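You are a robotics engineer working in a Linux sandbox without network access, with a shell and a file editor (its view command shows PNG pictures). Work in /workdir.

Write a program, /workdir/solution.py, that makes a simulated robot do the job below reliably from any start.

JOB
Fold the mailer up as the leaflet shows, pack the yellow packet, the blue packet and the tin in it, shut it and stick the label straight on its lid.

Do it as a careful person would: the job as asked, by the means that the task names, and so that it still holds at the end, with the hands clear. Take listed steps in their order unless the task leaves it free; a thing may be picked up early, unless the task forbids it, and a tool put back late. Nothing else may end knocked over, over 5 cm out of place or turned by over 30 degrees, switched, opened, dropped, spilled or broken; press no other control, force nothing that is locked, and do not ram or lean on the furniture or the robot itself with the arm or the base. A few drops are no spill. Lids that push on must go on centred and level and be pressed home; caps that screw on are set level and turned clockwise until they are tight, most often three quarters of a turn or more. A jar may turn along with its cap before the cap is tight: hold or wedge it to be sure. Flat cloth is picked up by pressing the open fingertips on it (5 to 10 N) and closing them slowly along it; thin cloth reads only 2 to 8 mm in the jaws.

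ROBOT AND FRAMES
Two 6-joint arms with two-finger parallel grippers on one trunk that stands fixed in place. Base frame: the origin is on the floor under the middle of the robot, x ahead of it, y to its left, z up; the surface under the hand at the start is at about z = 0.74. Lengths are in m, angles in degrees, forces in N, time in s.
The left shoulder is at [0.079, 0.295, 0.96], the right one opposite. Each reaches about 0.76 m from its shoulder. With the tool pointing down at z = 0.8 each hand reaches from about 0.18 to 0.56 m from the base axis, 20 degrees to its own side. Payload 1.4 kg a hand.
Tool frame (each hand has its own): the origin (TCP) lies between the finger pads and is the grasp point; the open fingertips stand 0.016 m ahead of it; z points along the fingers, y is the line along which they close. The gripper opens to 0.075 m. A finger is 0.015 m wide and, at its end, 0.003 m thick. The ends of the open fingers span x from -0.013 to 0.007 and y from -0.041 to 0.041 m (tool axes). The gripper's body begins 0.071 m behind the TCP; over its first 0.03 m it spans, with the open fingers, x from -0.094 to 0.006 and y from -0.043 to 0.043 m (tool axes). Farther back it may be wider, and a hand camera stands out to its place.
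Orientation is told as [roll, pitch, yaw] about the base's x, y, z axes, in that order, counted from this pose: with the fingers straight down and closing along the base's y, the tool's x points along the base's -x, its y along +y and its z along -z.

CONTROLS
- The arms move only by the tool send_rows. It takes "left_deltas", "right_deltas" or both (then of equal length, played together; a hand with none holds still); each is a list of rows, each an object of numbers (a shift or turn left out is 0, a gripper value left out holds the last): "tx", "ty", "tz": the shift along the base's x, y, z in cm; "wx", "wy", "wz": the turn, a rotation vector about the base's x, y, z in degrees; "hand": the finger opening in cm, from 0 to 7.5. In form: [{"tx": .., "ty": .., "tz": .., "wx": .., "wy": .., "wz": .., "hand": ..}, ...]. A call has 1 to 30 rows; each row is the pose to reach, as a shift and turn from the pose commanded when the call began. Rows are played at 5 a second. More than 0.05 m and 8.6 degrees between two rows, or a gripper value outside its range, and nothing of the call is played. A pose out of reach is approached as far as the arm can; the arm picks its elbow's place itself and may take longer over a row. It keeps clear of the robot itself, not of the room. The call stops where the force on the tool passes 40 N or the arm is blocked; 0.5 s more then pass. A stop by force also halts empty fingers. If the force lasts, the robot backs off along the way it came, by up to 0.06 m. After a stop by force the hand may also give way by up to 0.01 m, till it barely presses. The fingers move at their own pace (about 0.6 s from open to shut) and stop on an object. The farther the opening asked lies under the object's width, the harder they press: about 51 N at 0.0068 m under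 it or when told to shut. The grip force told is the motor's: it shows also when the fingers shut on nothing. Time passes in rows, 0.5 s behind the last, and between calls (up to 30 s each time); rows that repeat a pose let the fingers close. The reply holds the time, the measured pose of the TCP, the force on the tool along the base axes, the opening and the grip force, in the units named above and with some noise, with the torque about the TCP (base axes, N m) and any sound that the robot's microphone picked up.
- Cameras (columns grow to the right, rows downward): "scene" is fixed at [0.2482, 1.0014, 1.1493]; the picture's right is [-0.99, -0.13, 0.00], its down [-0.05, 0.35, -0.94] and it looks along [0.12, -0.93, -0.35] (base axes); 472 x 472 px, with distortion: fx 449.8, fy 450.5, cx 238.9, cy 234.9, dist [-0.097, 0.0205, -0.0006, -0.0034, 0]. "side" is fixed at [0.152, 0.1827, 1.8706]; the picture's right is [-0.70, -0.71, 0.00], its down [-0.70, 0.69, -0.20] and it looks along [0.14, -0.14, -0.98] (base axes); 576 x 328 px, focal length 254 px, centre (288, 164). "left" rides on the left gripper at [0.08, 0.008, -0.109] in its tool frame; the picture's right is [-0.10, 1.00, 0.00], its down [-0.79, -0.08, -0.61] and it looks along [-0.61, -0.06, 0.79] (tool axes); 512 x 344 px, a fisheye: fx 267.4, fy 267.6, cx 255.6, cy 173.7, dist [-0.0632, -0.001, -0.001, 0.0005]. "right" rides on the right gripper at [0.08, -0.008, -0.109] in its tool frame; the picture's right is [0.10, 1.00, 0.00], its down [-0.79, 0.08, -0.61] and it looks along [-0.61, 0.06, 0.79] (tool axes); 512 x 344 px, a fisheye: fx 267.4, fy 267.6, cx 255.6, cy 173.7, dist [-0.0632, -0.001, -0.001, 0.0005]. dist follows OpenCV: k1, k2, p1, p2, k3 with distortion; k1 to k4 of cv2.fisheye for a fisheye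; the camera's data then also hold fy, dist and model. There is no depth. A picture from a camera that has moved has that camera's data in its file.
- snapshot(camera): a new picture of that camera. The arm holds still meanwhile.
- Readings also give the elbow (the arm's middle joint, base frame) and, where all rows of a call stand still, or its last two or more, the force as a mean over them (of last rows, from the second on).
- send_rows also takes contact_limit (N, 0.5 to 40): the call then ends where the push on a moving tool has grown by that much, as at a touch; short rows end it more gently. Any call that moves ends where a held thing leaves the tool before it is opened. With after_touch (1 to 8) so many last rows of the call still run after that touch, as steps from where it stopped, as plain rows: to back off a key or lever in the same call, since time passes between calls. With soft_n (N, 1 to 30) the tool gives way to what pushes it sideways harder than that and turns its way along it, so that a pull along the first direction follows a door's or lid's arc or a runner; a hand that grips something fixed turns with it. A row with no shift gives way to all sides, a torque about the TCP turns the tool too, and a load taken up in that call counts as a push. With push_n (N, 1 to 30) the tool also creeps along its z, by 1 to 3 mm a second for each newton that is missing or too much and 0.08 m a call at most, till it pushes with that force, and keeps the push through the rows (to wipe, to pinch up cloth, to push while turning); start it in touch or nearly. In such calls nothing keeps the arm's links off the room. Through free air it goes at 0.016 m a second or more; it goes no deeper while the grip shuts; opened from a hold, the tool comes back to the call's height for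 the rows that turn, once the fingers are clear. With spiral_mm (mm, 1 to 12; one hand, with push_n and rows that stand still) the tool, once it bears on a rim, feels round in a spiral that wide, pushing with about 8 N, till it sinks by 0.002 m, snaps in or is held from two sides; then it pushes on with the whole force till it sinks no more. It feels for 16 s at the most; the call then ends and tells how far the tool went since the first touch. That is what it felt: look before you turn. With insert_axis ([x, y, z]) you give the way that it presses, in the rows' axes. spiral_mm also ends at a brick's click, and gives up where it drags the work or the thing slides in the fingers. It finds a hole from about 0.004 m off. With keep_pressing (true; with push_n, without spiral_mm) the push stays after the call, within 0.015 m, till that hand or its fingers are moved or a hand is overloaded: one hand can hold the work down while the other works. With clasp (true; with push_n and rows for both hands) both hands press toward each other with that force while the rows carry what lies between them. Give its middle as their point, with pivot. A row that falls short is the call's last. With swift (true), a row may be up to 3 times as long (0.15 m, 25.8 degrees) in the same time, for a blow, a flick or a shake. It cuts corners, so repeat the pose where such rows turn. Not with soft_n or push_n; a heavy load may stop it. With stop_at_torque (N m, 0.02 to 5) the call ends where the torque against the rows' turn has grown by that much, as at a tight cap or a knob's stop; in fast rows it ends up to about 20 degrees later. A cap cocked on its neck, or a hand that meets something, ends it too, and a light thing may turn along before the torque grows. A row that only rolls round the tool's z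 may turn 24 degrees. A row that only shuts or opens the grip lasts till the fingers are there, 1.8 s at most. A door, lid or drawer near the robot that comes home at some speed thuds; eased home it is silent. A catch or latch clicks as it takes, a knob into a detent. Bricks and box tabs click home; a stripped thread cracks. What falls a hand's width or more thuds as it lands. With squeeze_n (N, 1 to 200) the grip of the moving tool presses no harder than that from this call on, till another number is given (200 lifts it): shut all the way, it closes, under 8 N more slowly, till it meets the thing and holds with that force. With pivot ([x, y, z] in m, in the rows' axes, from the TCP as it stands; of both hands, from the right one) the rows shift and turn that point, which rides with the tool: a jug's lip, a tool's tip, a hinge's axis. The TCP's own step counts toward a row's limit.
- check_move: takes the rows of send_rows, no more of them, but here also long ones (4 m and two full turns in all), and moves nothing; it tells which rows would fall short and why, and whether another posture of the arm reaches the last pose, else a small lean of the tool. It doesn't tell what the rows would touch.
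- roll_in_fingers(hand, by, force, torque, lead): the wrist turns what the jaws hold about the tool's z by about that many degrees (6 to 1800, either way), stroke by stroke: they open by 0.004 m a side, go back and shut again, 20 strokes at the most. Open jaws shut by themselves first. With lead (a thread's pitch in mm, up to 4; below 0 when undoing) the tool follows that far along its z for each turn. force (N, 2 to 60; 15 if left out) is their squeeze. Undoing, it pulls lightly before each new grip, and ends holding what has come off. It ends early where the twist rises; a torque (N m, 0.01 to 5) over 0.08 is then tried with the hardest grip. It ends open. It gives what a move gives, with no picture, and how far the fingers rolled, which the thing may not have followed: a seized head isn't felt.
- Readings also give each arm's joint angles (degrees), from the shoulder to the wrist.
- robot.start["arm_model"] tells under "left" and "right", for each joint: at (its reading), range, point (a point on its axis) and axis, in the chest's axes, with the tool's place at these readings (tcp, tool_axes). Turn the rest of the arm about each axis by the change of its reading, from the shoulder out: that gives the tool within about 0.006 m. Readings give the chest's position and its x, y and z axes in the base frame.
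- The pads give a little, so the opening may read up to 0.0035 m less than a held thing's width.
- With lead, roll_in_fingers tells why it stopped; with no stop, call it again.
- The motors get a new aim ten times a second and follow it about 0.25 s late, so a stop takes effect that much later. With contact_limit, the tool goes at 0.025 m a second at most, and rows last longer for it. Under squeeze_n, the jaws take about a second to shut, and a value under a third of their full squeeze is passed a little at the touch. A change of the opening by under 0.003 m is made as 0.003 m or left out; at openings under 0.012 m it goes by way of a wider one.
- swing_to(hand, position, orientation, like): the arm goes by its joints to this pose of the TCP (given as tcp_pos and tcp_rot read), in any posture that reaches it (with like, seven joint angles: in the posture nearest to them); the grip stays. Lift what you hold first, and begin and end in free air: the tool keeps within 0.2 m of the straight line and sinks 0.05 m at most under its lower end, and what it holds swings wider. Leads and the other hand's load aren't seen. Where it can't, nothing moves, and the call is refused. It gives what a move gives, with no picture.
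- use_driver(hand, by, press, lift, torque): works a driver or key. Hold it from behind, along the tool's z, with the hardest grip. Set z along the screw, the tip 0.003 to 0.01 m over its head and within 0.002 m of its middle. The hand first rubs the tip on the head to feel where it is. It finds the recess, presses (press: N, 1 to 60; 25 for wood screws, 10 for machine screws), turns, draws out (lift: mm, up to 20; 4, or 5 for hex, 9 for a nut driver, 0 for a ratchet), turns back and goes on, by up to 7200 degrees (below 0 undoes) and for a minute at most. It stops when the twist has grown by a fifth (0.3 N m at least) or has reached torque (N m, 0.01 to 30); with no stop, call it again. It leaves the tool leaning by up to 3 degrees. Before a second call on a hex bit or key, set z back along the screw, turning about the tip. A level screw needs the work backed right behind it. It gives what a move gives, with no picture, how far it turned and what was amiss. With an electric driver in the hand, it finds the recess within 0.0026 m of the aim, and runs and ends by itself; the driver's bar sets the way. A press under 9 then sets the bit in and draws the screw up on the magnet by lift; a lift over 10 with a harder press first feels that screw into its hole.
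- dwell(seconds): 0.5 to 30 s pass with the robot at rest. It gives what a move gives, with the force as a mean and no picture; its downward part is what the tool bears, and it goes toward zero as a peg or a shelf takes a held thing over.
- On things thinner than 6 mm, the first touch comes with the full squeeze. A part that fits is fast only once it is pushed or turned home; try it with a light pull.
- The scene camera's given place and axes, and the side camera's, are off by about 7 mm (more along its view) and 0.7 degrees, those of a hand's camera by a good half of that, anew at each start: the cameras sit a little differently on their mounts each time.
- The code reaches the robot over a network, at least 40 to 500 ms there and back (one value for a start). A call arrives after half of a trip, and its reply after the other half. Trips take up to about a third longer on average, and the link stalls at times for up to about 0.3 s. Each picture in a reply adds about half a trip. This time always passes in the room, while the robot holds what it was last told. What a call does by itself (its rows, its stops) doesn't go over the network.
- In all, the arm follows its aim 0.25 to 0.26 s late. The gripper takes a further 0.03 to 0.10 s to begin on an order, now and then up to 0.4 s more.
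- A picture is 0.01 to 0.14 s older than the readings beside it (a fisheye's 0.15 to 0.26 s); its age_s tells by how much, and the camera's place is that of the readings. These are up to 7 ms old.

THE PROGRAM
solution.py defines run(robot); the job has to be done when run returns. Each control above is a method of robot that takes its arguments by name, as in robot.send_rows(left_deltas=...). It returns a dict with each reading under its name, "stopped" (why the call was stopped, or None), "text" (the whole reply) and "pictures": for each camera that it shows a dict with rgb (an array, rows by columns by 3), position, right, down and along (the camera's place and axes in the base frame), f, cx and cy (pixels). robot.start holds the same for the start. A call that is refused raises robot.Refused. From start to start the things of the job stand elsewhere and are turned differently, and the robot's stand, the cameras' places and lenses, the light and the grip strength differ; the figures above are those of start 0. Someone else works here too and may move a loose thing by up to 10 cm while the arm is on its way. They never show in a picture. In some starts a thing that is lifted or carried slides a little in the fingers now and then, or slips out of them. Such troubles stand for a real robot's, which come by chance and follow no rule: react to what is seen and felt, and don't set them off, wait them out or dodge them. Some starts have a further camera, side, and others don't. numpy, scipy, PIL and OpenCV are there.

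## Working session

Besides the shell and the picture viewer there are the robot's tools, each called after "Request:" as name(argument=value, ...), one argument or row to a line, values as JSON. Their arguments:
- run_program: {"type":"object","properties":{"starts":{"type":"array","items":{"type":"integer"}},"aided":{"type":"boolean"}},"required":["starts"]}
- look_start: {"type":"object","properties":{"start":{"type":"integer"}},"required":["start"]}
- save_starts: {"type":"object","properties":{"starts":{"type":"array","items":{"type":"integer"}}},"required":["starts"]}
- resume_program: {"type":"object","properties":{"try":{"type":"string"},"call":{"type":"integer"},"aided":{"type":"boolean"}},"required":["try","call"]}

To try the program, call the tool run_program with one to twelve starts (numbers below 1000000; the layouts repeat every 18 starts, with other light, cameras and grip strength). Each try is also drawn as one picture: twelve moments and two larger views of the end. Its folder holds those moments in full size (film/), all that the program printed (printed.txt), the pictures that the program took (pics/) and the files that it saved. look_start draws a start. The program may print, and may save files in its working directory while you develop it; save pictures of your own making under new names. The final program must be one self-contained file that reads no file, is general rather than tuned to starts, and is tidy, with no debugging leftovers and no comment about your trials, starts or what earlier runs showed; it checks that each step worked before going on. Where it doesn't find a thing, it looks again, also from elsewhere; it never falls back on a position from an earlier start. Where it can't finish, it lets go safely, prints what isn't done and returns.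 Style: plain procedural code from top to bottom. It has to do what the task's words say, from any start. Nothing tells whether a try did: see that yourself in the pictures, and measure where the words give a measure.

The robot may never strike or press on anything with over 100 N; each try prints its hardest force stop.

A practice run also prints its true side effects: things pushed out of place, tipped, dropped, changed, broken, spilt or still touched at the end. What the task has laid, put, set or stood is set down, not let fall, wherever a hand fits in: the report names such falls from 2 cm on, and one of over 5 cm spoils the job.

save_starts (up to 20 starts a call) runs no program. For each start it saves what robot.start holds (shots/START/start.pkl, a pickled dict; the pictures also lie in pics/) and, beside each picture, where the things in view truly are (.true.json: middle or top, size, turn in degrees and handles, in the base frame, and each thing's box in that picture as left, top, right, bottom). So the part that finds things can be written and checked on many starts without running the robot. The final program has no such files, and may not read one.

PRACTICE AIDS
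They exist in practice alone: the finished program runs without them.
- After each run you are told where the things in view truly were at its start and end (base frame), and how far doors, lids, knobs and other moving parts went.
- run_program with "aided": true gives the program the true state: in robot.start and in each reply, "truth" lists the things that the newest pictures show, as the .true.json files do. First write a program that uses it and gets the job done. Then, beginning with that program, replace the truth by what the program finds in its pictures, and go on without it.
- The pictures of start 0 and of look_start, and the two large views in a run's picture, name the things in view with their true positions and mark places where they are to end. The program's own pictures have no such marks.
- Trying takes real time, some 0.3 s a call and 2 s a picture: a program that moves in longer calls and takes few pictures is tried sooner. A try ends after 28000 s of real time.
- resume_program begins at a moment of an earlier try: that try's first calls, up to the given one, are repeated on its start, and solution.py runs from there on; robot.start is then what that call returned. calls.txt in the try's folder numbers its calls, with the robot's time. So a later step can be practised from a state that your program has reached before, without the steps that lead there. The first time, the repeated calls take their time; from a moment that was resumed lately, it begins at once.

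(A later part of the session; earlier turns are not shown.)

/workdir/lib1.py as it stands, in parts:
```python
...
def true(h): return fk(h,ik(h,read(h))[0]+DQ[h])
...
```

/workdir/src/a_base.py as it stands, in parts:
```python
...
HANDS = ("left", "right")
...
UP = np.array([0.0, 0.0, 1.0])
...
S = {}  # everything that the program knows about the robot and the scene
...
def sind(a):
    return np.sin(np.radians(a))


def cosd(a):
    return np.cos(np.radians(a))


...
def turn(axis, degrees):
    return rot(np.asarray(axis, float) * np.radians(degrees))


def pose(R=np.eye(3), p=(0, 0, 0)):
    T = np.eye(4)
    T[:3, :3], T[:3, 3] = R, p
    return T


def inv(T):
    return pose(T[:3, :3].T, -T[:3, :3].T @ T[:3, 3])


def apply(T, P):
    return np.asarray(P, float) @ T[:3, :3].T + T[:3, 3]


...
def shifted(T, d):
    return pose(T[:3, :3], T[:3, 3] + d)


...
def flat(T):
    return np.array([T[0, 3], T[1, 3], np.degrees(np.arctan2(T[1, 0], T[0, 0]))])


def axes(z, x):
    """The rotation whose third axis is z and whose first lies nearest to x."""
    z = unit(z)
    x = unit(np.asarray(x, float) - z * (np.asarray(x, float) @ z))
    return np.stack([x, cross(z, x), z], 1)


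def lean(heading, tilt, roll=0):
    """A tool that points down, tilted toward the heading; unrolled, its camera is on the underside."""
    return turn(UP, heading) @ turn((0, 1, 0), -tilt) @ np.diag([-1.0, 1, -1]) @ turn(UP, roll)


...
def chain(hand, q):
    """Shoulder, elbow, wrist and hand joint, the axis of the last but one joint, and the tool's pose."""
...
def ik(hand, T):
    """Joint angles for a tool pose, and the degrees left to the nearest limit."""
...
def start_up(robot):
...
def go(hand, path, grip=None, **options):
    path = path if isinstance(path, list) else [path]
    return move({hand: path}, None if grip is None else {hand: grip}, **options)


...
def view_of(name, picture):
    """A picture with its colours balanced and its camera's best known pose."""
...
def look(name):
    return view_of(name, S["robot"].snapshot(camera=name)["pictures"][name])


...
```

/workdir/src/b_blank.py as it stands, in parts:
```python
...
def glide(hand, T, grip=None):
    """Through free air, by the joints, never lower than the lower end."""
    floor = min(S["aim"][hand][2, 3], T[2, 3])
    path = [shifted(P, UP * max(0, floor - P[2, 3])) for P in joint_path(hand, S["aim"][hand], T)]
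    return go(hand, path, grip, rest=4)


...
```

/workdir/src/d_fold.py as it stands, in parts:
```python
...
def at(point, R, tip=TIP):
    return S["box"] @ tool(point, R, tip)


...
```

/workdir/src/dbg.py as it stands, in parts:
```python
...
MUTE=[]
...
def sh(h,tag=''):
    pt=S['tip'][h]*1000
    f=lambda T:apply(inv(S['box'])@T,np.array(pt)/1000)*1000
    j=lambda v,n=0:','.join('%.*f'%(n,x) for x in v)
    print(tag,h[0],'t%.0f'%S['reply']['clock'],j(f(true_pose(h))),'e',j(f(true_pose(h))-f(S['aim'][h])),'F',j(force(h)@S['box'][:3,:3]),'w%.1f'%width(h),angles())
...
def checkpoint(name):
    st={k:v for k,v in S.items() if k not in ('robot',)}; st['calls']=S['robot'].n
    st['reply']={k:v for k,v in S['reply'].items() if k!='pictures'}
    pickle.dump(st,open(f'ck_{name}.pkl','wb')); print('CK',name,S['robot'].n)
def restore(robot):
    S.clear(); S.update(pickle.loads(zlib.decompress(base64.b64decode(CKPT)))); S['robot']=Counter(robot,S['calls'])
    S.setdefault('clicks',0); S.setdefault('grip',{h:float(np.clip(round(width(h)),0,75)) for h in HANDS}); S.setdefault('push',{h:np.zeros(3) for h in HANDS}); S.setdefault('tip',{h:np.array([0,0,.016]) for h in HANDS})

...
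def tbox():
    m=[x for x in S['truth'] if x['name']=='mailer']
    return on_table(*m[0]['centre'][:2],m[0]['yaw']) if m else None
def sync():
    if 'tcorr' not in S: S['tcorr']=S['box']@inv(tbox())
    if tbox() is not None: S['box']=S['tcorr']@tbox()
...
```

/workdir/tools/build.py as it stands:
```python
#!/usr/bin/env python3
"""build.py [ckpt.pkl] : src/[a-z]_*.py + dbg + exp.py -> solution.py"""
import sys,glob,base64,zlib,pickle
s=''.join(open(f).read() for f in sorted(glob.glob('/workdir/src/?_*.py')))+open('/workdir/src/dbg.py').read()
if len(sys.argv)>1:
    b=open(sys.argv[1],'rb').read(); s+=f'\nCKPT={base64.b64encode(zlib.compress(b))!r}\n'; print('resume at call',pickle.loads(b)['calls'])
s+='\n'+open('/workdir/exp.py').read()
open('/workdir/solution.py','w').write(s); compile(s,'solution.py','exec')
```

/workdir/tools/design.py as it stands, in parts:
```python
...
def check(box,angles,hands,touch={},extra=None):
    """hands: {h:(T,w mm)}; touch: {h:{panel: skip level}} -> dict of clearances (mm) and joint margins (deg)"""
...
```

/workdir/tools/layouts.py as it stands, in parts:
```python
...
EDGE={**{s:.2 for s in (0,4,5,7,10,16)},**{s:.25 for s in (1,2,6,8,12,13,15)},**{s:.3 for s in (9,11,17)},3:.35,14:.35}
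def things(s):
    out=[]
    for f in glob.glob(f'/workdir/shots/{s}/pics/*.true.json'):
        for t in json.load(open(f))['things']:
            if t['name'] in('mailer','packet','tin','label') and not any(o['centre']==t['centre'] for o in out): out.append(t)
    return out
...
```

```bash
cd /workdir; cat > exp.py <<'EOF'
def lab():
    t=[x for x in S['truth'] if x['name']=='label']; return ' '.join(f"{np.round(apply(inv(tbox()),x['centre'])*1000) if tbox() is not None else x['centre']} {x['size']} yaw {x['yaw']} tilt {x['tilt']} {x['foot_top_z']}" for x in t)
def run(robot):
    restore(robot); robot=S['robot']; MUTE.extend(['mailer'])
    def tip(y,z,beta,w=0,down=0,side=0):
        R=turn((1,0,0),-beta)@turn(UP,-5)@axes((0,1,0),(1,0,0)); s=np.sign(R[1,1])
        return (at((12,y,75+z),R,(0,s*side*w/2,16)),-down*UP,w)
    def show(tag):
        look('left'); look('right'); sh('right',tag); print('   ',lab())
    go('left',shifted(S['aim']['left'],UP*.12),rest=0); glide('left',at((-165,0,150),lean(0,40)))
    go('left',at((-120,0,25),lean(0,45)),70,rest=0); go('left',at((10,0,25),lean(0,45)),step=.012); S['box']=S['box']@pose(p=(.1,0,0))
    go('left',[at((-120,0,40),lean(0,45)),at((-165,0,150),lean(0,40))]); look('left'); sync(); print(flat(S['box']))
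    b=60; F=72; y0=46.5
    glide('right',tip(y0-F*cosd(b),F*sind(b)+15,b)[0]); show('above'); checkpoint('above')
    go('right',tip(y0-F*cosd(b),F*sind(b)-1,b),step=.004); show('touch')
    go('right',[tip(y0-r*cosd(a),r*sind(a),b) for a,r in ((50,71),(40,70.5),(30,70))],step=.005); show('half')
    go('right',[tip(y0-r*cosd(a),r*sind(a),b) for a,r in ((20,69.5),(8,69))],step=.005); show('laid'); checkpoint('laid')
    go('right',[tip(-22,9,b+w,w,0,-1) for w in (6,12,18,24,30)],step=.005); show('open')
    go('right',[tip(8,0,95,30,0,1),tip(8,0,95,30,4,1)],step=.004); show('press')
    go('right',[tip(8,0,95,w,4,1) for w in range(33,76,3)]); show('wide')
    go('right',[tip(8,0,95,75,0,1),tip(8,40,90,75,0,1)],step=.006); show('lifted'); checkpoint('lifted')
EOF
python3 tools/build.py runs/059_start5/ck_off.pkl && python3 tools/dry.py v | cut -c1-160
```

```text
resume at call 335
[  0.4063   0.019  -82.4693]
above r t830 12,11,152 e -0,0,-0 F -0,-1,-1 w0.3  |392 122 741 -82 t0
    [ 424. -150.  157.] [0.06, 0.09, 0.0] yaw -96.0 tilt 77 [0.853, 0.941]
touch r t830 12,11,136 e 0,0,0 F -0,-1,-1 w0.3  |392 122 741 -82 t0
    [ 424. -150.  157.] [0.06, 0.09, 0.0] yaw -96.0 tilt 77 [0.853, 0.941]
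half r t830 12,-14,110 e 0,0,-0 F -0,-1,-1 w0.3  |392 122 741 -82 t0
    [ 424. -150.  157.] [0.06, 0.09, 0.0] yaw -96.0 tilt 77 [0.853, 0.941]
laid r t830 12,-22,85 e 0,0,-0 F -0,-1,-1 w0.3  |392 122 741 -82 t0
    [ 424. -150.  157.] [0.06, 0.09, 0.0] yaw -96.0 tilt 77 [0.853, 0.941]
open r t830 12,-7,84 e -0,0,-0 F -0,-1,-1 w0.3  |392 122 741 -82 t0
    [ 424. -150.  157.] [0.06, 0.09, 0.0] yaw -96.0 tilt 77 [0.853, 0.941]
press r t830 12,-7,76 e -0,-0,-0 F -0,-1,-1 w0.3  |392 122 741 -82 t0
    [ 424. -150.  157.] [0.06, 0.09, 0.0] yaw -96.0 tilt 77 [0.853, 0.941]
wide r t830 12,-29,78 e -0,0,-0 F -0,-1,-1 w0.3  |392 122 741 -82 t0
    [ 424. -150.  157.] [0.06, 0.09, 0.0] yaw -96.0 tilt 77 [0.853, 0.941]
lifted r t830 12,-29,115 e -0,0,-0 F -0,-1,-1 w0.3  |392 122 741 -82 t0
    [ 424. -150.  157.] [0.06, 0.09, 0.0] yaw -96.0 tilt 77 [0.853, 0.941]
limits: 0 [] [] {'left': 23, 'right': 5}
```

Request:
resume_program(
  try="059_start5",
  call=335,
  aided=true,
)

```text
start 5: the program ran to its end; ended at 882 s after 30 calls; force stops 0; side effects: none; picture: runs/060_start5/film.png
truly, at the start (base frame, m): mailer middle [0.397, -0.002, 0.741], turned 6.0 degrees; packet middle [0.563, 0.312, 0.748], turned 127.0 degrees; mailer inside top [0.397, 0.002, 0.743], turned 6.0 degrees; packet middle [0.331, 0.41, 0.748], turned 55.0 degrees; tin middle [0.487, 0.504, 0.748], turned 121.0 degrees; label middle [0.266, -0.317, 0.815], turned -97.0 degrees; label feeder middle [0.304, -0.322, 0.777], turned -97.0 degrees; mailer tuck flap middle [0.369, 0.261, 0.741], turned to -0.0 degrees (shut 90.0, open 0.0); mailer left lid wing middle [0.272, 0.164, 0.741], turned to 0.0 degrees (shut 90.0, open 0.0); mailer lid middle [0.378, 0.176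, 0.741], turned to -0.0 degrees (shut 90.0, open 0.0); mailer left back ear middle [0.277, 0.074, 0.741], turned to 0.0 degrees (shut 90.0, open 0.0); mailer back wall middle [0.388, 0.088, 0.741], turned to -0.0 degrees (shut 90.0, open 0.0); mailer right lid wing middle [0.484, 0.187, 0.741], turned to 0.0 degrees (shut 90.0, open 0.0); mailer right back ear middle [0.499, 0.098, 0.741], turned to 0.0 degrees (shut 90.0, open 0.0); mailer left outer wall middle [0.27, -0.016, 0.741], turned to -0.0 degrees (shut 90.0, open 0.0); mailer left front ear middle [0.296, -0.103, 0.741], turned to -0.0 degrees (shut 90.0, open 0.0)
truly, at the end (base frame, m): mailer inside top [0.422, 0.017, 0.743], turned -81.0 degrees; label middle [0.417, 0.013, 0.814], turned -80.0 degrees; mailer lid middle [0.418, 0.017, 0.812], turned to 91.4 degrees (shut 90.0, open 0.0); mailer front wall middle [0.364, 0.008, 0.778], turned to 89.3 degrees (shut 90.0, open 0.0); mailer tuck flap middle [0.367, 0.008, 0.777], turned to 88.2 degrees (shut 90.0, open 0.0); mailer right wall top middle [0.432, -0.07, 0.815], turned to 86.9 degrees (shut 90.0, open 0.0); mailer left wall top middle [0.404, 0.103, 0.815], turned to 85.4 degrees (shut 90.0, open 0.0); mailer right lid wing middle [0.433, -0.061, 0.785], turned to 90.3 degrees (shut 90.0, open 0.0); mailer right inner wall middle [0.432, -0.066, 0.779], turned to 92.5 degrees (shut 90.0, open 0.0); mailer left inner wall middle [0.404, 0.099, 0.779], turned to 94.0 degrees (shut 90.0, open 0.0); mailer back wall middle [0.471, 0.025, 0.778], turned to 91.0 degrees (shut 90.0, open 0.0); mailer right outer wall middle [0.433, -0.073, 0.778], turned to 89.6 degrees (shut 90.0, open 0.0); mailer left outer wall middle [0.403, 0.106, 0.778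], turned to 89.6 degrees (shut 90.0, open 0.0); label feeder middle [0.303, -0.322, 0.777], turned -97.0 degrees; leaflet middle [0.824, 0.182, 0.873], turned -91.0 degrees
truly, parts that move: mailer tuck flap turns from 90 (shut) to 0 (open) degrees: -0 at the start, -0 to 90.6 on the way, 88.2 at the end; mailer left lid wing turns from 90 (shut) to 0 (open) degrees: 0 at the start, 0 to 90.5 on the way, 90.4 at the end; mailer lid turns from 90 (shut) to 0 (open) degrees: -0 at the start, -0 to 91.5 on the way, 91.4 at the end; mailer left back ear turns from 90 (shut) to 0 (open) degrees: 0 at the start, 0 to 0 on the way, 0 at the end; mailer back wall turns from 90 (shut) to 0 (open) degrees: -0 at the start, -0 to 91 on the way, 91 at the end; mailer right lid wing turns from 90 (shut) to 0 (open) degrees: 0 at the start, 0 to 90.4 on the way, 90.3 at the end; mailer right back ear turns from 90 (shut) to 0 (open) degrees: 0 at the start, 0 to 0 on the way, 0 at the end; mailer left outer wall turns from 90 (shut) to 0 (open) degrees: -0 at the start, -0 to 89.6 on the way, 89.6 at the end
!! taken
[  0.4063   0.019  -82.4693]
!! taken
!! taken
above r t853 12,6,151 e 0,-4,-1 F 2,-1,-0 w0.3 
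    [0.425, 0.015, 0.866] [0.06, 0.09, 0.0] yaw -81.0 tilt 64 [0.826, 0.907]
CK above 344
!! taken
!! taken
touch r t856 11,7,135 e -1,-4,-1 F 0,-0,1 w0.3 
    [0.431, 0.017, 0.853] [0.06, 0.09, 0.0] yaw -81.0 tilt 56 [0.816, 0.89]
!! taken
!! taken
half r t860 14,-19,106 e 2,-5,-4 F -2,1,0 w0.3 
    [0.417, 0.012, 0.838] [0.06, 0.09, 0.0] yaw -81.0 tilt 28 [0.816, 0.861]
!! taken
!! taken
laid r t864 13,-23,85 e 1,-2,1 F -0,0,2 w0.3 
    [0.415, 0.013, 0.827] [0.06, 0.09, 0.0] yaw -82.0 tilt 2 [0.814, 0.84]
CK laid 353
!! the right forearm leant on something, up to 7 N
!! taken
!! taken
open r t868 13,-10,83 e 1,-3,-1 F 3,-4,0 w29.5 
    [0.418, 0.014, 0.83] [0.06, 0.09, 0.0] yaw -81.0 tilt 0 [0.816, 0.845]
!! taken
!! taken
press r t871 13,-9,77 e 1,-2,0 F -0,0,5 w29.5 
    [0.42, 0.015, 0.828] [0.06, 0.09, 0.0] yaw -81.0 tilt 2 [0.813, 0.843]
!! taken
!! taken
wide r t877 11,-23,78 e -1,7,-1 F -1,3,4 w75.0 
    [0.417, 0.013, 0.814] [0.06, 0.09, 0.0] yaw -80.0 tilt 3 [0.812, 0.816]
!! taken
!! taken
lifted r t881 13,-32,109 e 1,-3,-6 F -3,3,-0 w75.0 
    [0.417, 0.013, 0.814] [0.06, 0.09, 0.0] yaw -80.0 tilt 2 [0.812, 0.816]
CK lifted 365
```

```bash
cd /workdir; ls runs/060_start5/pics | tr '\n' ' '; cat tools/sheet.py; python3 tools/sheet.py tmp/a.png 3 0.8 $(ls runs/060_start5/pics/*left.png | tail -9 | head -9)
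```

```text
410_right.json 410_right.png 416_left.json 416_left.png 418_left.json 418_left.png 419_right.json 419_right.png 421_left.json 421_left.png 422_right.json 422_right.png 424_left.json 424_left.png 425_right.json 425_right.png 427_left.json 427_left.png 428_right.json 428_right.png 430_left.json 430_left.png 431_right.json 431_right.png 433_left.json 433_left.png 434_right.json 434_right.png 437_left.json 437_left.png 438_right.json 438_right.png 440_left.json 440_left.png 441_right.json 441_right.png #!/usr/bin/env python3
"""sheet.py out cols scale [rot180] files..."""
import sys,cv2,numpy as np,os
out,cols,scale=sys.argv[1],int(sys.argv[2]),float(sys.argv[3]); fs=sys.argv[4:]
rot=False
if fs[0]=='rot': rot=True; fs=fs[1:]
ims=[]
for f in fs:
    im=cv2.imread(f)
    if rot: im=im[::-1,::-1]
    im=cv2.resize(im,None,fx=scale,fy=scale,interpolation=cv2.INTER_CUBIC if scale>1 else cv2.INTER_AREA)
    cv2.putText(im,os.path.basename(f)[:-4],(4,14),0,0.45,(0,255,255),1); ims.append(im)
H=max(i.shape[0] for i in ims); W=max(i.shape[1] for i in ims)
ims=[cv2.copyMakeBorder(i,0,H-i.shape[0],0,W-i.shape[1],cv2.BORDER_CONSTANT) for i in ims]
while len(ims)%cols: ims.append(np.zeros_like(ims[0]))
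cv2.imwrite(out,np.vstack([np.hstack(ims[i:i+cols]) for i in range(0,len(ims),cols)]))
```

View /workdir/tmp/a.png

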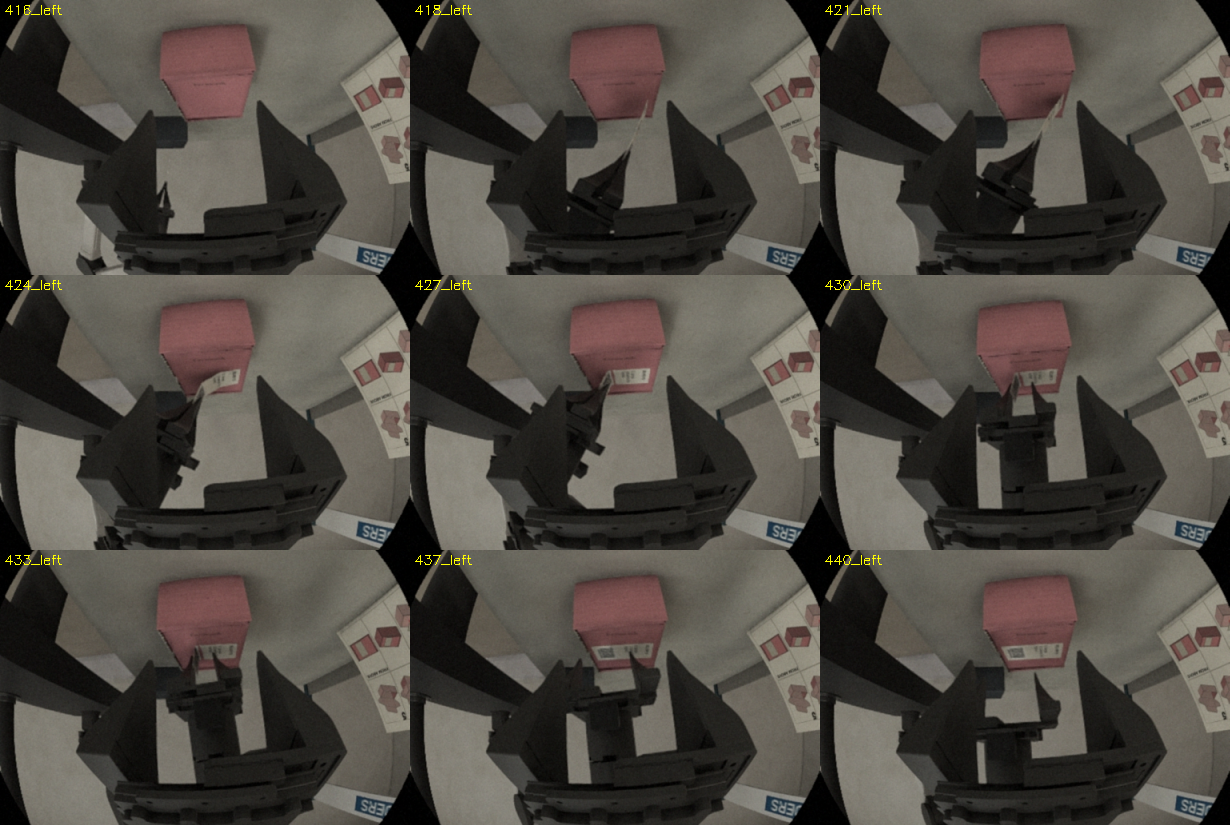

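```bash
cd /workdir; python3 -c "
import cv2,numpy as np
a=cv2.imread('runs/060_start5/pics/416_left.png')[20:170,180:340]; b=cv2.imread('runs/060_start5/pics/440_left.png')[10:160,180:340]; c=cv2.imread('runs/060_start5/pics/441_right.png')
f=lambda x,k:np.clip(cv2.resize(x,None,fx=k,fy=k,interpolation=cv2.INTER_CUBIC)*1.6,0,255).astype(np.uint8)
cv2.imwrite('tmp/a.png',np.hstack([f(a,2.6)[:344],f(b,2.6)[:344],f(c,1)]))"; ls runs/060_start5/film | head -20; grep -n "leant" -B3 runs/060_start5/printed.txt | head
```

```text
00_785s.png
01_785s.png
02_830s.png
03_830s.png
04_830s.png
05_830s.png
06_877s.png
07_877s.png
08_877s.png
09_877s.png
10_882s.png
11_882s.png
18-laid r t864 13,-23,85 e 1,-2,1 F -0,0,2 w0.3 
19-    [0.415, 0.013, 0.827] [0.06, 0.09, 0.0] yaw -82.0 tilt 2 [0.814, 0.84]
20-CK laid 353
21:!! the right forearm leant on something, up to 7 N
```

View /workdir/tmp/a.png

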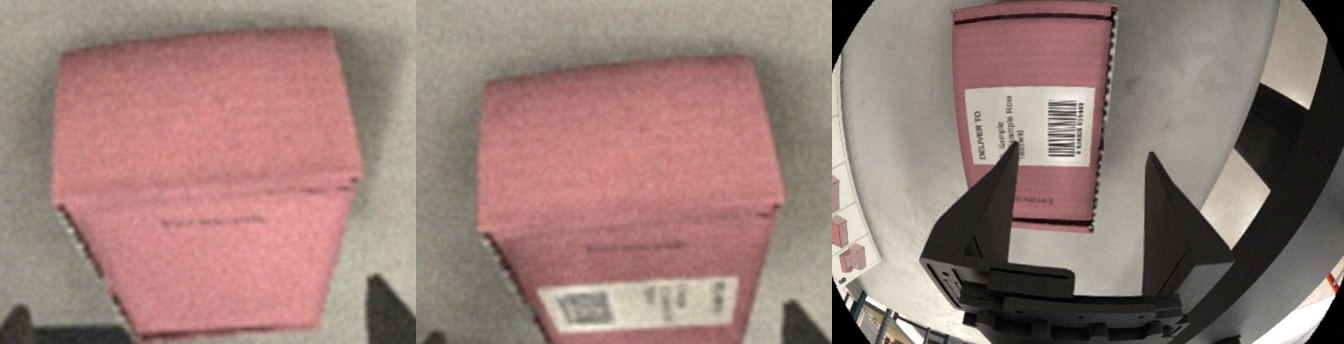

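View /workdir/runs/060_start5/film.png

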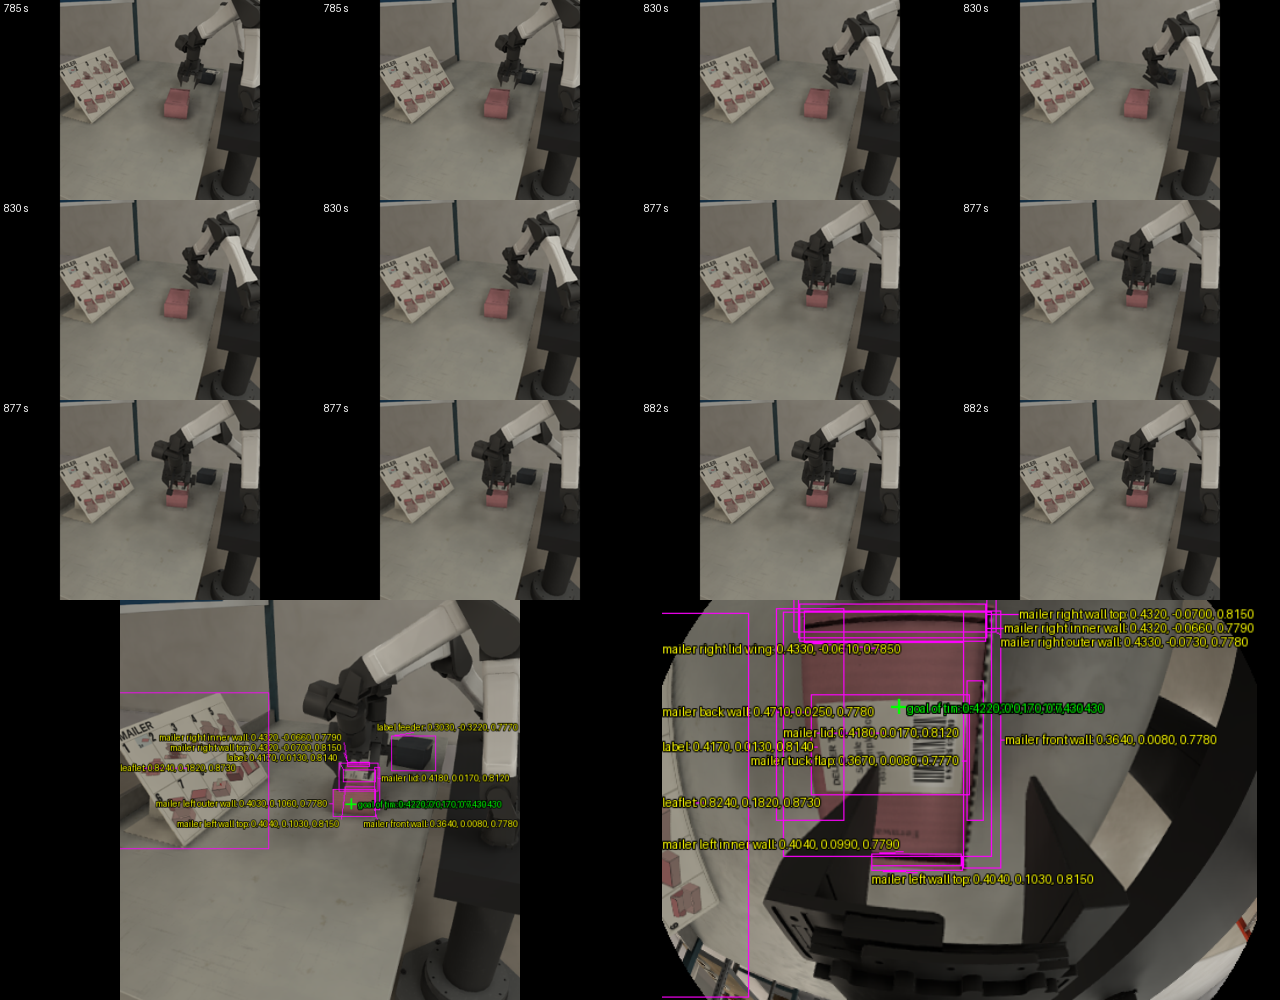

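```bash
cd /workdir; tail -32 runs/060_start5/calls.txt | cut -c1-200; grep -l "leant on" runs/*/printed.txt; cat > tmp/t.py <<'EOF'
import sys; sys.path.insert(0,'/workdir/tools')
from design import *
import pickle
for n in ('laid','lifted'):
    s=pickle.load(open(f'/workdir/runs/060_start5/ck_{n}.pkl','rb')); print(s['reply']['text'])
    for h in HANDS: print(h,np.degrees(ik(h,s['aim'][h])[0]), chain(h,ik(h,s['aim'][h])[0])[0]*1000)
    print(check(s['box'],{},{h:(s['aim'][h],30) for h in HANDS})['hands'])
EOF
python3 tmp/t.py | grep -v truth | cut -c1-200
```

```text
334 830.5 s snapshot
335 831.1 s snapshot
336 833.1 s send_rows
337 839.6 s send_rows
338 841.4 s send_rows
339 844.9 s send_rows
340 847.2 s send_rows
341 847.6 s snapshot
342 852.7 s send_rows
343 853.2 s snapshot
344 853.8 s snapshot
345 856.0 s send_rows
346 856.4 s snapshot
347 857.0 s snapshot
348 860.4 s send_rows
349 860.8 s snapshot
350 861.4 s snapshot
351 864.0 s send_rows
352 864.4 s snapshot
353 865.2 s snapshot
354 867.8 s send_rows
355 868.1 s snapshot
356 868.7 s snapshot
357 871.1 s send_rows
358 871.5 s snapshot
359 872.1 s snapshot
360 876.7 s send_rows
361 877.1 s snapshot
362 877.6 s snapshot
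363 880.9 s send_rows
364 881.3 s snapshot
365 882.0 s snapshot
runs/054_start5/printed.txt
runs/060_start5/printed.txt
clock: 864.0
left_tcp_pos: [0.3822, 0.1933, 0.9026]
left_tcp_rot: [-1.2, -41.6, -80.8]
left_ft_force: [-0.3, 0.2, -0.9]
left_mean force: [-0.33, -0.15, -0.51]
left_ft_torque: [-0.03, 0.04, -0.01]
left_grip_width: 0.07
left_finger_force: 0.0
left_joint angles: [5.4, 9.9, 0.0, 115.1, 43.9, 49.6, -71.8]
left_elbow: [0.125, 0.294, 1.2201]
right_tcp_pos: [0.3751, 0.0128, 0.8381]
right_tcp_rot: [-30.3, 2.7, 95.1]
right_ft_force: [0.8, 0.9, 1.5]
right_mean force: [0.02, 0.12, 1.94]
right_ft_torque: [0.03, 0.0, -0.01]
right_grip_width: 0.0003
right_finger_force: 54.1
right_joint angles: [57.5, 36.9, 0.0, 95.6, 29.7, 115.1, -42.3]
right_elbow: [0.1561, -0.15, 1.171]
right joints allow a turn about the tool's z of: [170.0, -70.0]
chest position: [-0.0, -0.0001, 0.96]
chest axes: [[1.0, 0.0, 0.0], [0.0, 1.0, 0.0], [0.0, 0.0, 1.0]]
left [  6.3   9.9 114.7  44.1  51.4 -72.2] [[  79.9  297.8  960. ]
 [ 125.   292.8 1220.1]
 [ 359.3  266.9 1130.5]
 [ 373.7  265.3 1057.9]]
right [ 56.8  36.9  95.8  30.7 115.7 -43.2] [[  71.  -283.3  960. ]
 [ 157.7 -150.8 1171.2]
 [ 278.6   34.  1049.4]
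 [ 290.3   51.8  978.6]]
(np.float64(17.83336863443527), '')
clock: 880.9
left_tcp_pos: [0.384, 0.1945, 0.9031]
left_tcp_rot: [-0.7, -41.6, -80.9]
left_ft_force: [-0.2, 0.2, -0.1]
left_mean force: [0.12, -0.26, -0.45]
left_ft_torque: [-0.03, -0.02, -0.02]
left_grip_width: 0.07
left_finger_force: 0.0
left_joint angles: [5.2, 9.8, 0.0, 115.1, 43.6, 49.7, -71.7]
left_elbow: [0.125, 0.294, 1.2201]
right_tcp_pos: [0.3743, 0.0115, 0.8645]
right_tcp_rot: [-0.1, 3.9, 97.2]
right_ft_force: [1.0, -0.1, 0.7]
right_mean force: [2.47, 2.87, -0.28]
right_ft_torque: [0.04, 0.02, -0.01]
right_grip_width: 0.075
right_finger_force: 0.0
right_joint angles: [50.0, 52.6, 0.0, 55.4, 74.5, 92.9, -47.2]
right_elbow: [0.208, -0.124, 1.12]
right joints allow a turn about the tool's z of: [170.0, -70.0]
chest position: [-0.0, -0.0001, 0.96]
chest axes: [[1.0, 0.0, 0.0], [0.0, 1.0, 0.0], [0.0, 0.0, 1.0]]
left [  6.3   9.9 114.7  44.1  51.4 -72.2] [[  79.9  297.8  960. ]
 [ 125.   292.8 1220.1]
 [ 359.3  266.9 1130.5]
 [ 373.7  265.3 1057.9]]
right [ 49.4  52.7  54.1  76.5  93.7 -48. ] [[  73.  -284.8  960. ]
 [ 209.7 -125.5 1120.1]
 [ 373.6   65.7 1106.6]
 [ 370.8   62.5 1032.8]]
(np.float64(16.80666293606231), '')
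```

```bash
cd /workdir; python3 tools/sheet.py tmp/a.png 6 0.5 $(for s in $(seq 0 17); do echo shots/$s/pics/*_scene.png; done); cat tools/layouts.py | head -30; ls shots/0/pics; ls runs/025*/pics | tr '\n' ' '
```

```text
import sys; sys.path.insert(0,'/workdir/tools')
import numpy as np, cv2, json, glob
exec(open('/workdir/src/a_base.py').read()+open('/workdir/src/b_blank.py').read())
EDGE={**{s:.2 for s in (0,4,5,7,10,16)},**{s:.25 for s in (1,2,6,8,12,13,15)},**{s:.3 for s in (9,11,17)},3:.35,14:.35}
def things(s):
    out=[]
    for f in glob.glob(f'/workdir/shots/{s}/pics/*.true.json'):
        for t in json.load(open(f))['things']:
            if t['name'] in('mailer','packet','tin','label') and not any(o['centre']==t['centre'] for o in out): out.append(t)
    return out
if __name__=='__main__':
  ims=[]
  for s in range(18):
    im=np.full((260,340,3),255,np.uint8); k=260
    px=lambda P:np.round(np.c_[170-np.array(P)[:,1]*k,245-np.array(P)[:,0]*k]).astype(np.int32)
    cv2.line(im,*map(tuple,px([(EDGE[s],-1),(EDGE[s],1)]).tolist()),(0,0,0))
    for h in HANDS: cv2.circle(im,tuple(px([shoulder(h)])[0].tolist()),int(.5*k),(200,200,200)); cv2.circle(im,tuple(px([shoulder(h)])[0].tolist()),3,(0,0,0))
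    for t in things(s):
        T=on_table(*t['centre'][:2],t['yaw'])
        if t['name']=='mailer': P=np.c_[OUTLINE,0*OUTLINE[:,0]]; c=(180,150,250)
        else: P=np.array([[1,1,0],[-1,1,0],[-1,-1,0],[1,-1,0]])*np.array(t['size'])/2; c={'packet':(0,180,220),'tin':(40,80,150),'label':(0,0,0)}[t['name']]
        cv2.fillPoly(im,[px(apply(T,P))],c)
    cv2.putText(im,str(s),(5,20),0,.6,(0,0,0)); cv2.rectangle(im,(0,0),(339,259),(0,0,0)); ims.append(im)
  ims+= [ims[0]*0]*2
  cv2.imwrite('/workdir/tmp/a.png',np.vstack([np.hstack(ims[i:i+5]) for i in range(0,20,5)]))
000_left.json
000_left.png
000_left.true.json
000_right.json
000_right.png
000_right.true.json
000_scene.json
000_scene.png
000_scene.true.json
000_side.json
000_side.png
000_side.true.json
000_left.json 000_left.png 000_right.json 000_right.png 000_scene.json 000_scene.png 000_side.json 000_side.png 002_scene.json 002_scene.png 003_left.json 003_left.png 004_right.json 004_right.png 007_left.json 007_left.png 011_left.json 011_left.png 014_left.json 014_left.png 016_left.json 016_left.png 019_left.json 019_left.png 023_left.json 023_left.png 026_left.json 026_left.png 028_left.json 028_left.png 034_right.json 034_right.png 037_right.json 037_right.png 039_right.json 039_right.png 042_right.json 042_right.png 046_right.json 046_right.png 049_right.json 049_right.png 053_right.json 053_right.png 056_right.json 056_right.png 
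```

View /workdir/tmp/a.png

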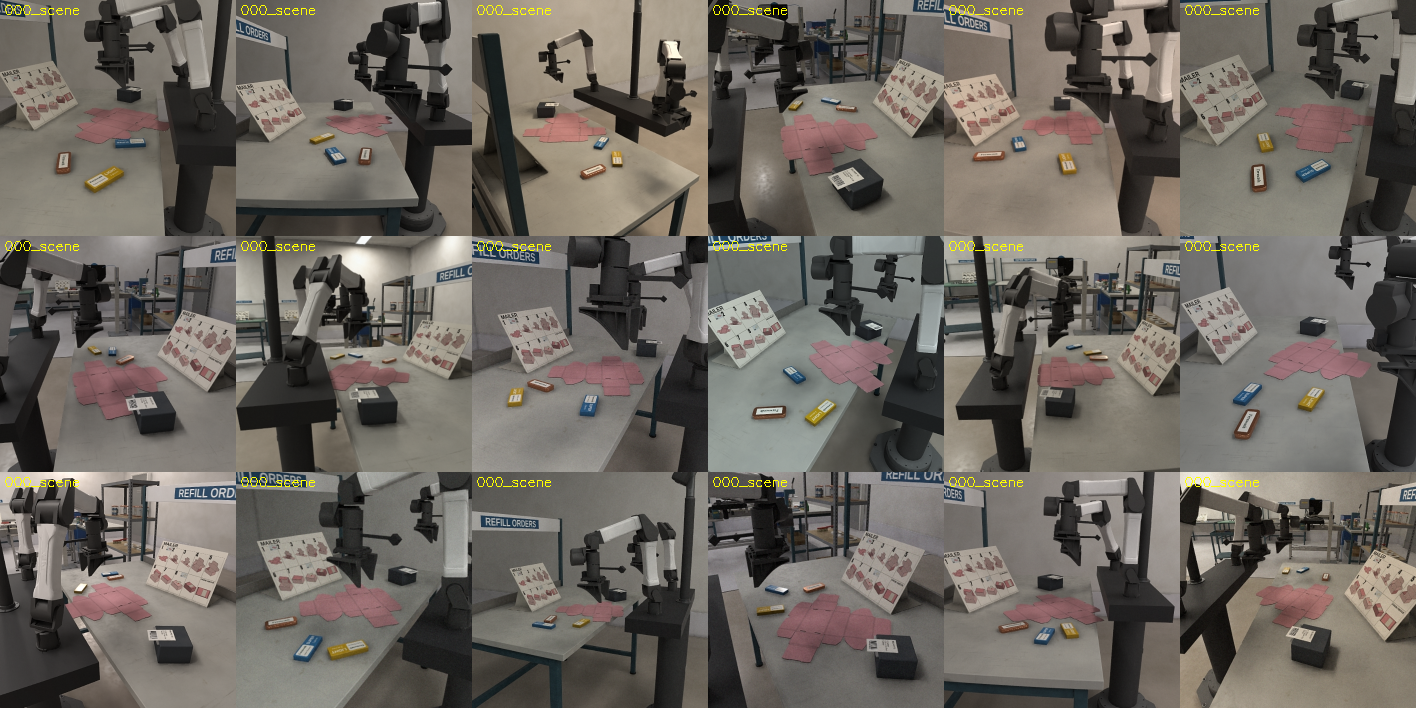

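```bash
cd /workdir; sed -i "s#cv2.imwrite('/workdir/tmp/a.png'#cv2.imwrite('/workdir/tmp/b.png'#" tools/layouts.py; python3 tools/layouts.py; python3 - <<'EOF'
import sys; sys.path.insert(0,'/workdir/tools')
import json,glob,numpy as np
from layouts import things,EDGE
for s in range(18):
    T=things(s); m=[t for t in T if t['name']=='mailer'][0]
    lf=[t for f in glob.glob(f'/workdir/shots/{s}/pics/*.true.json') for t in json.load(open(f))['things'] if t['name']=='leaflet'][:1]
    print(s,EDGE[s],m['centre'][:2],m['yaw'],[(t['centre'][0],t['centre'][1],t['yaw']) for t in T if t['name'] in('packet','tin')],[(t['centre'][:2],t['yaw'],t['size']) for t in lf])
EOF
```

```text
0 0.2 [0.37, -0.064] -26.0 [(0.37, 0.46, -127.0), (0.317, 0.224, 11.0), (0.525, 0.387, 108.0)] []
1 0.25 [0.428, -0.019] 129.0 [(0.575, 0.229, 47.0), (0.498, 0.407, -64.0), (0.38, 0.412, 82.0)] []
2 0.25 [0.485, -0.043] 144.0 [(0.451, 0.376, -130.0), (0.408, 0.208, 30.0), (0.603, 0.389, 175.0)] []
3 0.35 [0.441, -0.024] -92.0 [(0.436, 0.342, -122.0), (0.651, 0.35, 132.0), (0.702, 0.217, -32.0)] []
4 0.2 [0.357, -0.085] -80.0 [(0.362, 0.326, -72.0), (0.589, 0.208, -60.0), (0.663, 0.329, -164.0)] []
5 0.2 [0.397, -0.002] 6.0 [(0.563, 0.312, 127.0), (0.331, 0.41, 55.0), (0.487, 0.504, 121.0)] []
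6 0.25 [0.408, -0.07] -80.0 [(0.383, 0.315, 112.0), (0.492, 0.282, -97.0), (0.547, 0.143, -142.0)] []
7 0.2 [0.32, 0.102] -121.0 [(0.285, 0.443, 44.0), (0.414, 0.452, -63.0), (0.599, 0.262, -149.0)] []
8 0.25 [0.429, 0.017] -66.0 [(0.655, 0.414, -53.0), (0.39, 0.353, 107.0), (0.636, 0.297, -7.0)] []
9 0.3 [0.433, 0.127] 149.0 [(0.364, 0.468, 77.0), (0.577, 0.328, 157.0), (0.524, 0.553, 32.0)] []
10 0.2 [0.318, 0.043] -89.0 [(0.545, 0.334, -162.0), (0.43, 0.455, -149.0), (0.568, 0.236, 177.0)] []
11 0.3 [0.533, -0.013] 61.0 [(0.494, 0.351, 68.0), (0.715, 0.333, 73.0), (0.676, 0.487, 86.0)] []
12 0.25 [0.479, 0.087] 94.0 [(0.342, 0.298, 53.0), (0.609, 0.45, -10.0), (0.614, 0.371, -1.0)] []
13 0.25 [0.481, 0.046] -42.0 [(0.34, 0.412, 53.0), (0.449, 0.465, -72.0), (0.644, 0.401, -127.0)] []
14 0.35 [0.451, -0.053] -71.0 [(0.453, 0.265, -93.0), (0.615, 0.382, 1.0), (0.639, 0.274, -78.0)] []
15 0.25 [0.491, 0.023] -130.0 [(0.343, 0.178, 168.0), (0.421, 0.365, 127.0), (0.603, 0.302, 10.0)] []
16 0.2 [0.341, 0.116] -55.0 [(0.309, 0.427, 106.0), (0.395, 0.484, -99.0), (0.527, 0.416, 35.0)] []
17 0.3 [0.535, 0.04] 66.0 [(0.366, 0.504, 88.0), (0.496, 0.531, 57.0), (0.667, 0.393, 80.0)] []
```

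View /workdir/tmp/b.png

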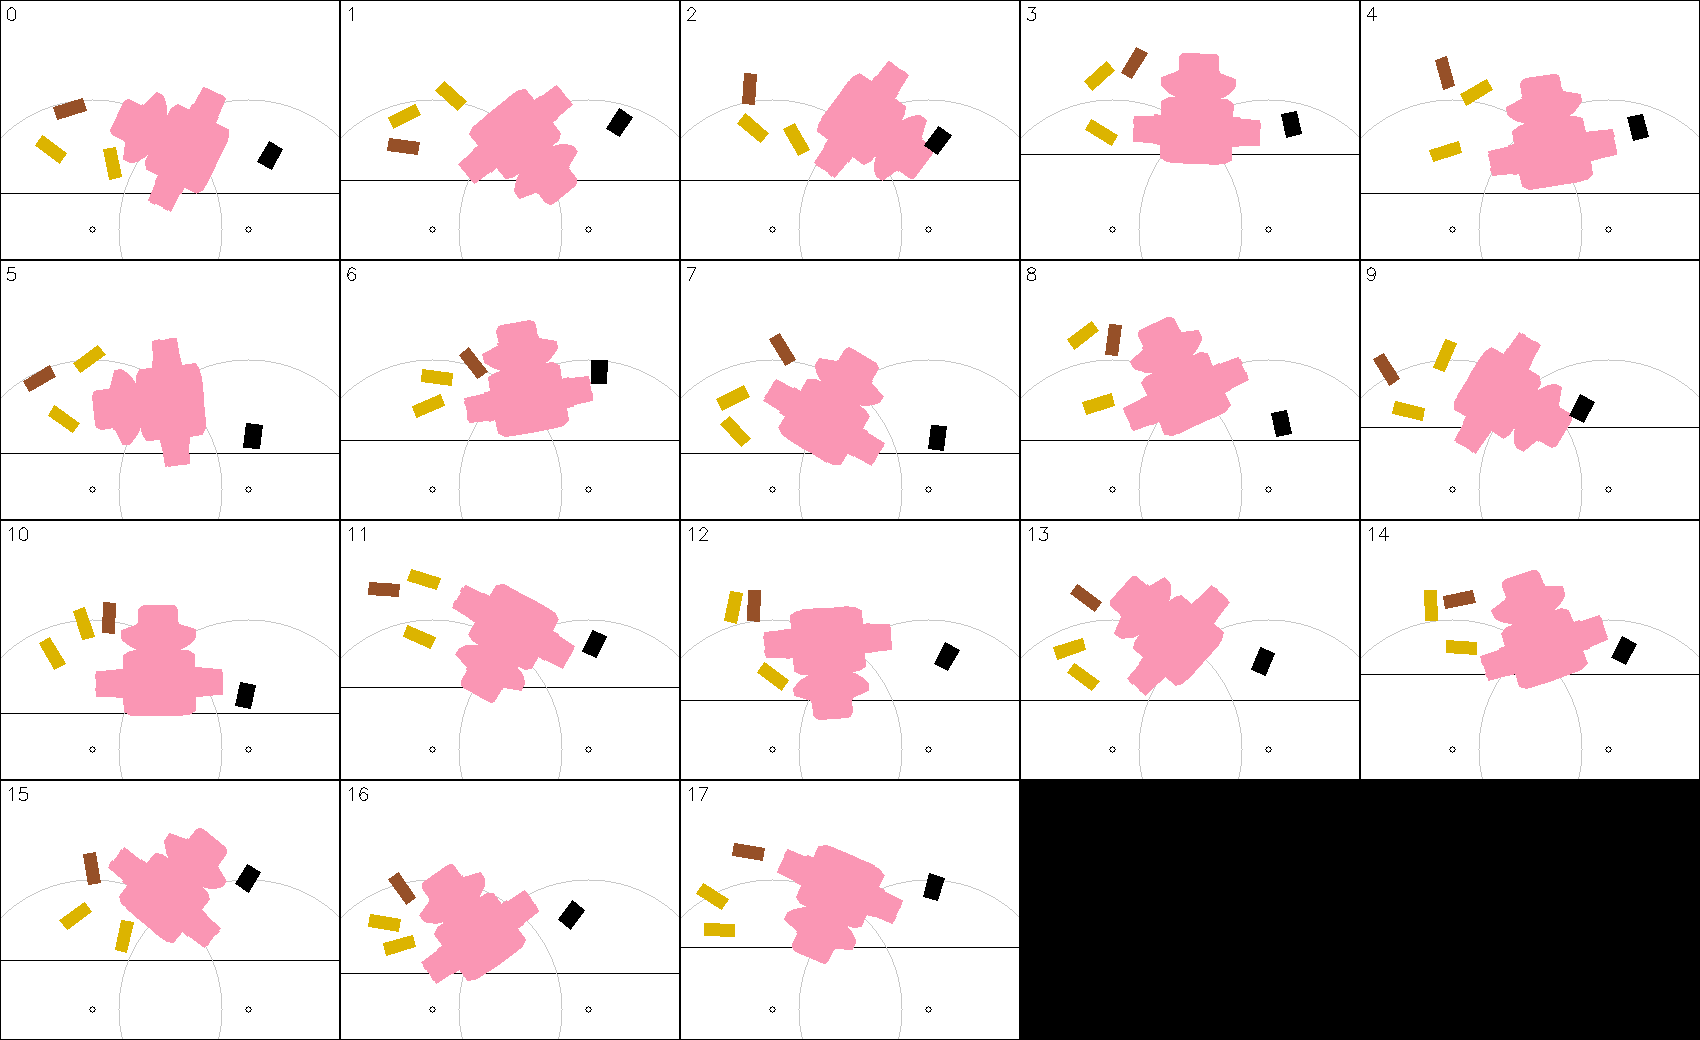

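```bash
cd /workdir
cat > tmp/v1.py <<'EOF'
import sys; sys.path.insert(0,'/workdir/tools')
from design import *
import pickle,json
from layouts import things
rows=[]
for s in range(18):
    st=pickle.load(open(f'/workdir/shots/{s}/start.pkl','rb'))
    class R: start=st
    start_up(R); ims=[]
    for cam in ('left','right'):
        v=view_of(cam,st['pictures'][cam])
        for t in json.load(open(f'/workdir/shots/{s}/pics/000_{cam}.true.json'))['things']:
            if t['name'] in('packet','tin','label feeder'):
                b=[t[k] for k in t if 'box' in k][0]; l,tp,r,bt=map(int,b); c=((l+r)//2,(tp+bt)//2); h=max(r-l,bt-tp)//2+6
                im=np.clip(v['tint']*(v['light'][...,None]+6)*150/np.percentile(v['light'],85),0,255).astype(np.uint8)
                im=cv2.copyMakeBorder(im,200,200,200,200,0)[c[1]-h+200:c[1]+h+200,c[0]-h+200:c[0]+h+200]
                ims.append(cv2.resize(im,(110,110),interpolation=cv2.INTER_CUBIC))
    ims=(ims+[np.zeros((110,110,3),np.uint8)]*4)[:4]; rows.append(np.hstack(ims))
cv2.imwrite('/workdir/tmp/a.png',np.vstack([np.hstack(rows[i:i+3]) for i in range(0,18,3)])[:,:,::-1])
EOF
python3 tmp/v1.py
```

```text
Traceback (most recent call last):
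  File "/workdir/tmp/v1.py", line 14, in <module>
    b=[t[k] for k in t if 'box' in k][0]; l,tp,r,bt=map(int,b); c=((l+r)//2,(tp+bt)//2); h=max(r-l,bt-tp)//2+6
      ~~~~~~~~~~~~~~~~~~~~~~~~~~~~~~~^^^
IndexError: list index out of range
```

```bash
cd /workdir; python3 -c "
import json; d=json.load(open('shots/0/pics/000_left.true.json')); print([k for k in d]); print([t for t in d['things'] if t['name'] in ('tin','packet')][:2])"; sed -i "s/b=\[t\[k\] for k in t if 'box' in k\]\[0\]/b=[t[k] for k in t if isinstance(t[k],list) and len(t[k])==4][0]/" tmp/v1.py; python3 tmp/v1.py
```

```text
['time_s', 'things']
[{'name': 'packet', 'centre': [0.37, 0.46, 0.748], 'size': [0.116, 0.046, 0.016], 'yaw': -127.0, 'tilt': 0, 'foot_top_z': [0.74, 0.756], 'box': [376, 42, 443, 115]}, {'name': 'packet', 'centre': [0.317, 0.224, 0.748], 'size': [0.116, 0.046, 0.016], 'yaw': 11.0, 'tilt': 0, 'foot_top_z': [0.74, 0.756], 'box': [224, 5, 289, 92]}]Traceback (most recent call last):
  File "/workdir/tmp/v1.py", line 14, in <module>
    b=[t[k] for k in t if isinstance(t[k],list) and len(t[k])==4][0]; l,tp,r,bt=map(int,b); c=((l+r)//2,(tp+bt)//2); h=max(r-l,bt-tp)//2+6
      ~~~~~~~~~~~~~~~~~~~~~~~~~~~~~~~~~~~~~~~~~~~~~~~~~~~~~~~~~~~^^^
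IndexError: list index out of range
```

```bash
cd /workdir; sed -i "s/if t\['name'\] in('packet','tin','label feeder'):/if t['name'] in('packet','tin','label feeder') and t.get('box'):/" tmp/v1.py; python3 tmp/v1.py && echo ok
```

```text
ok
```

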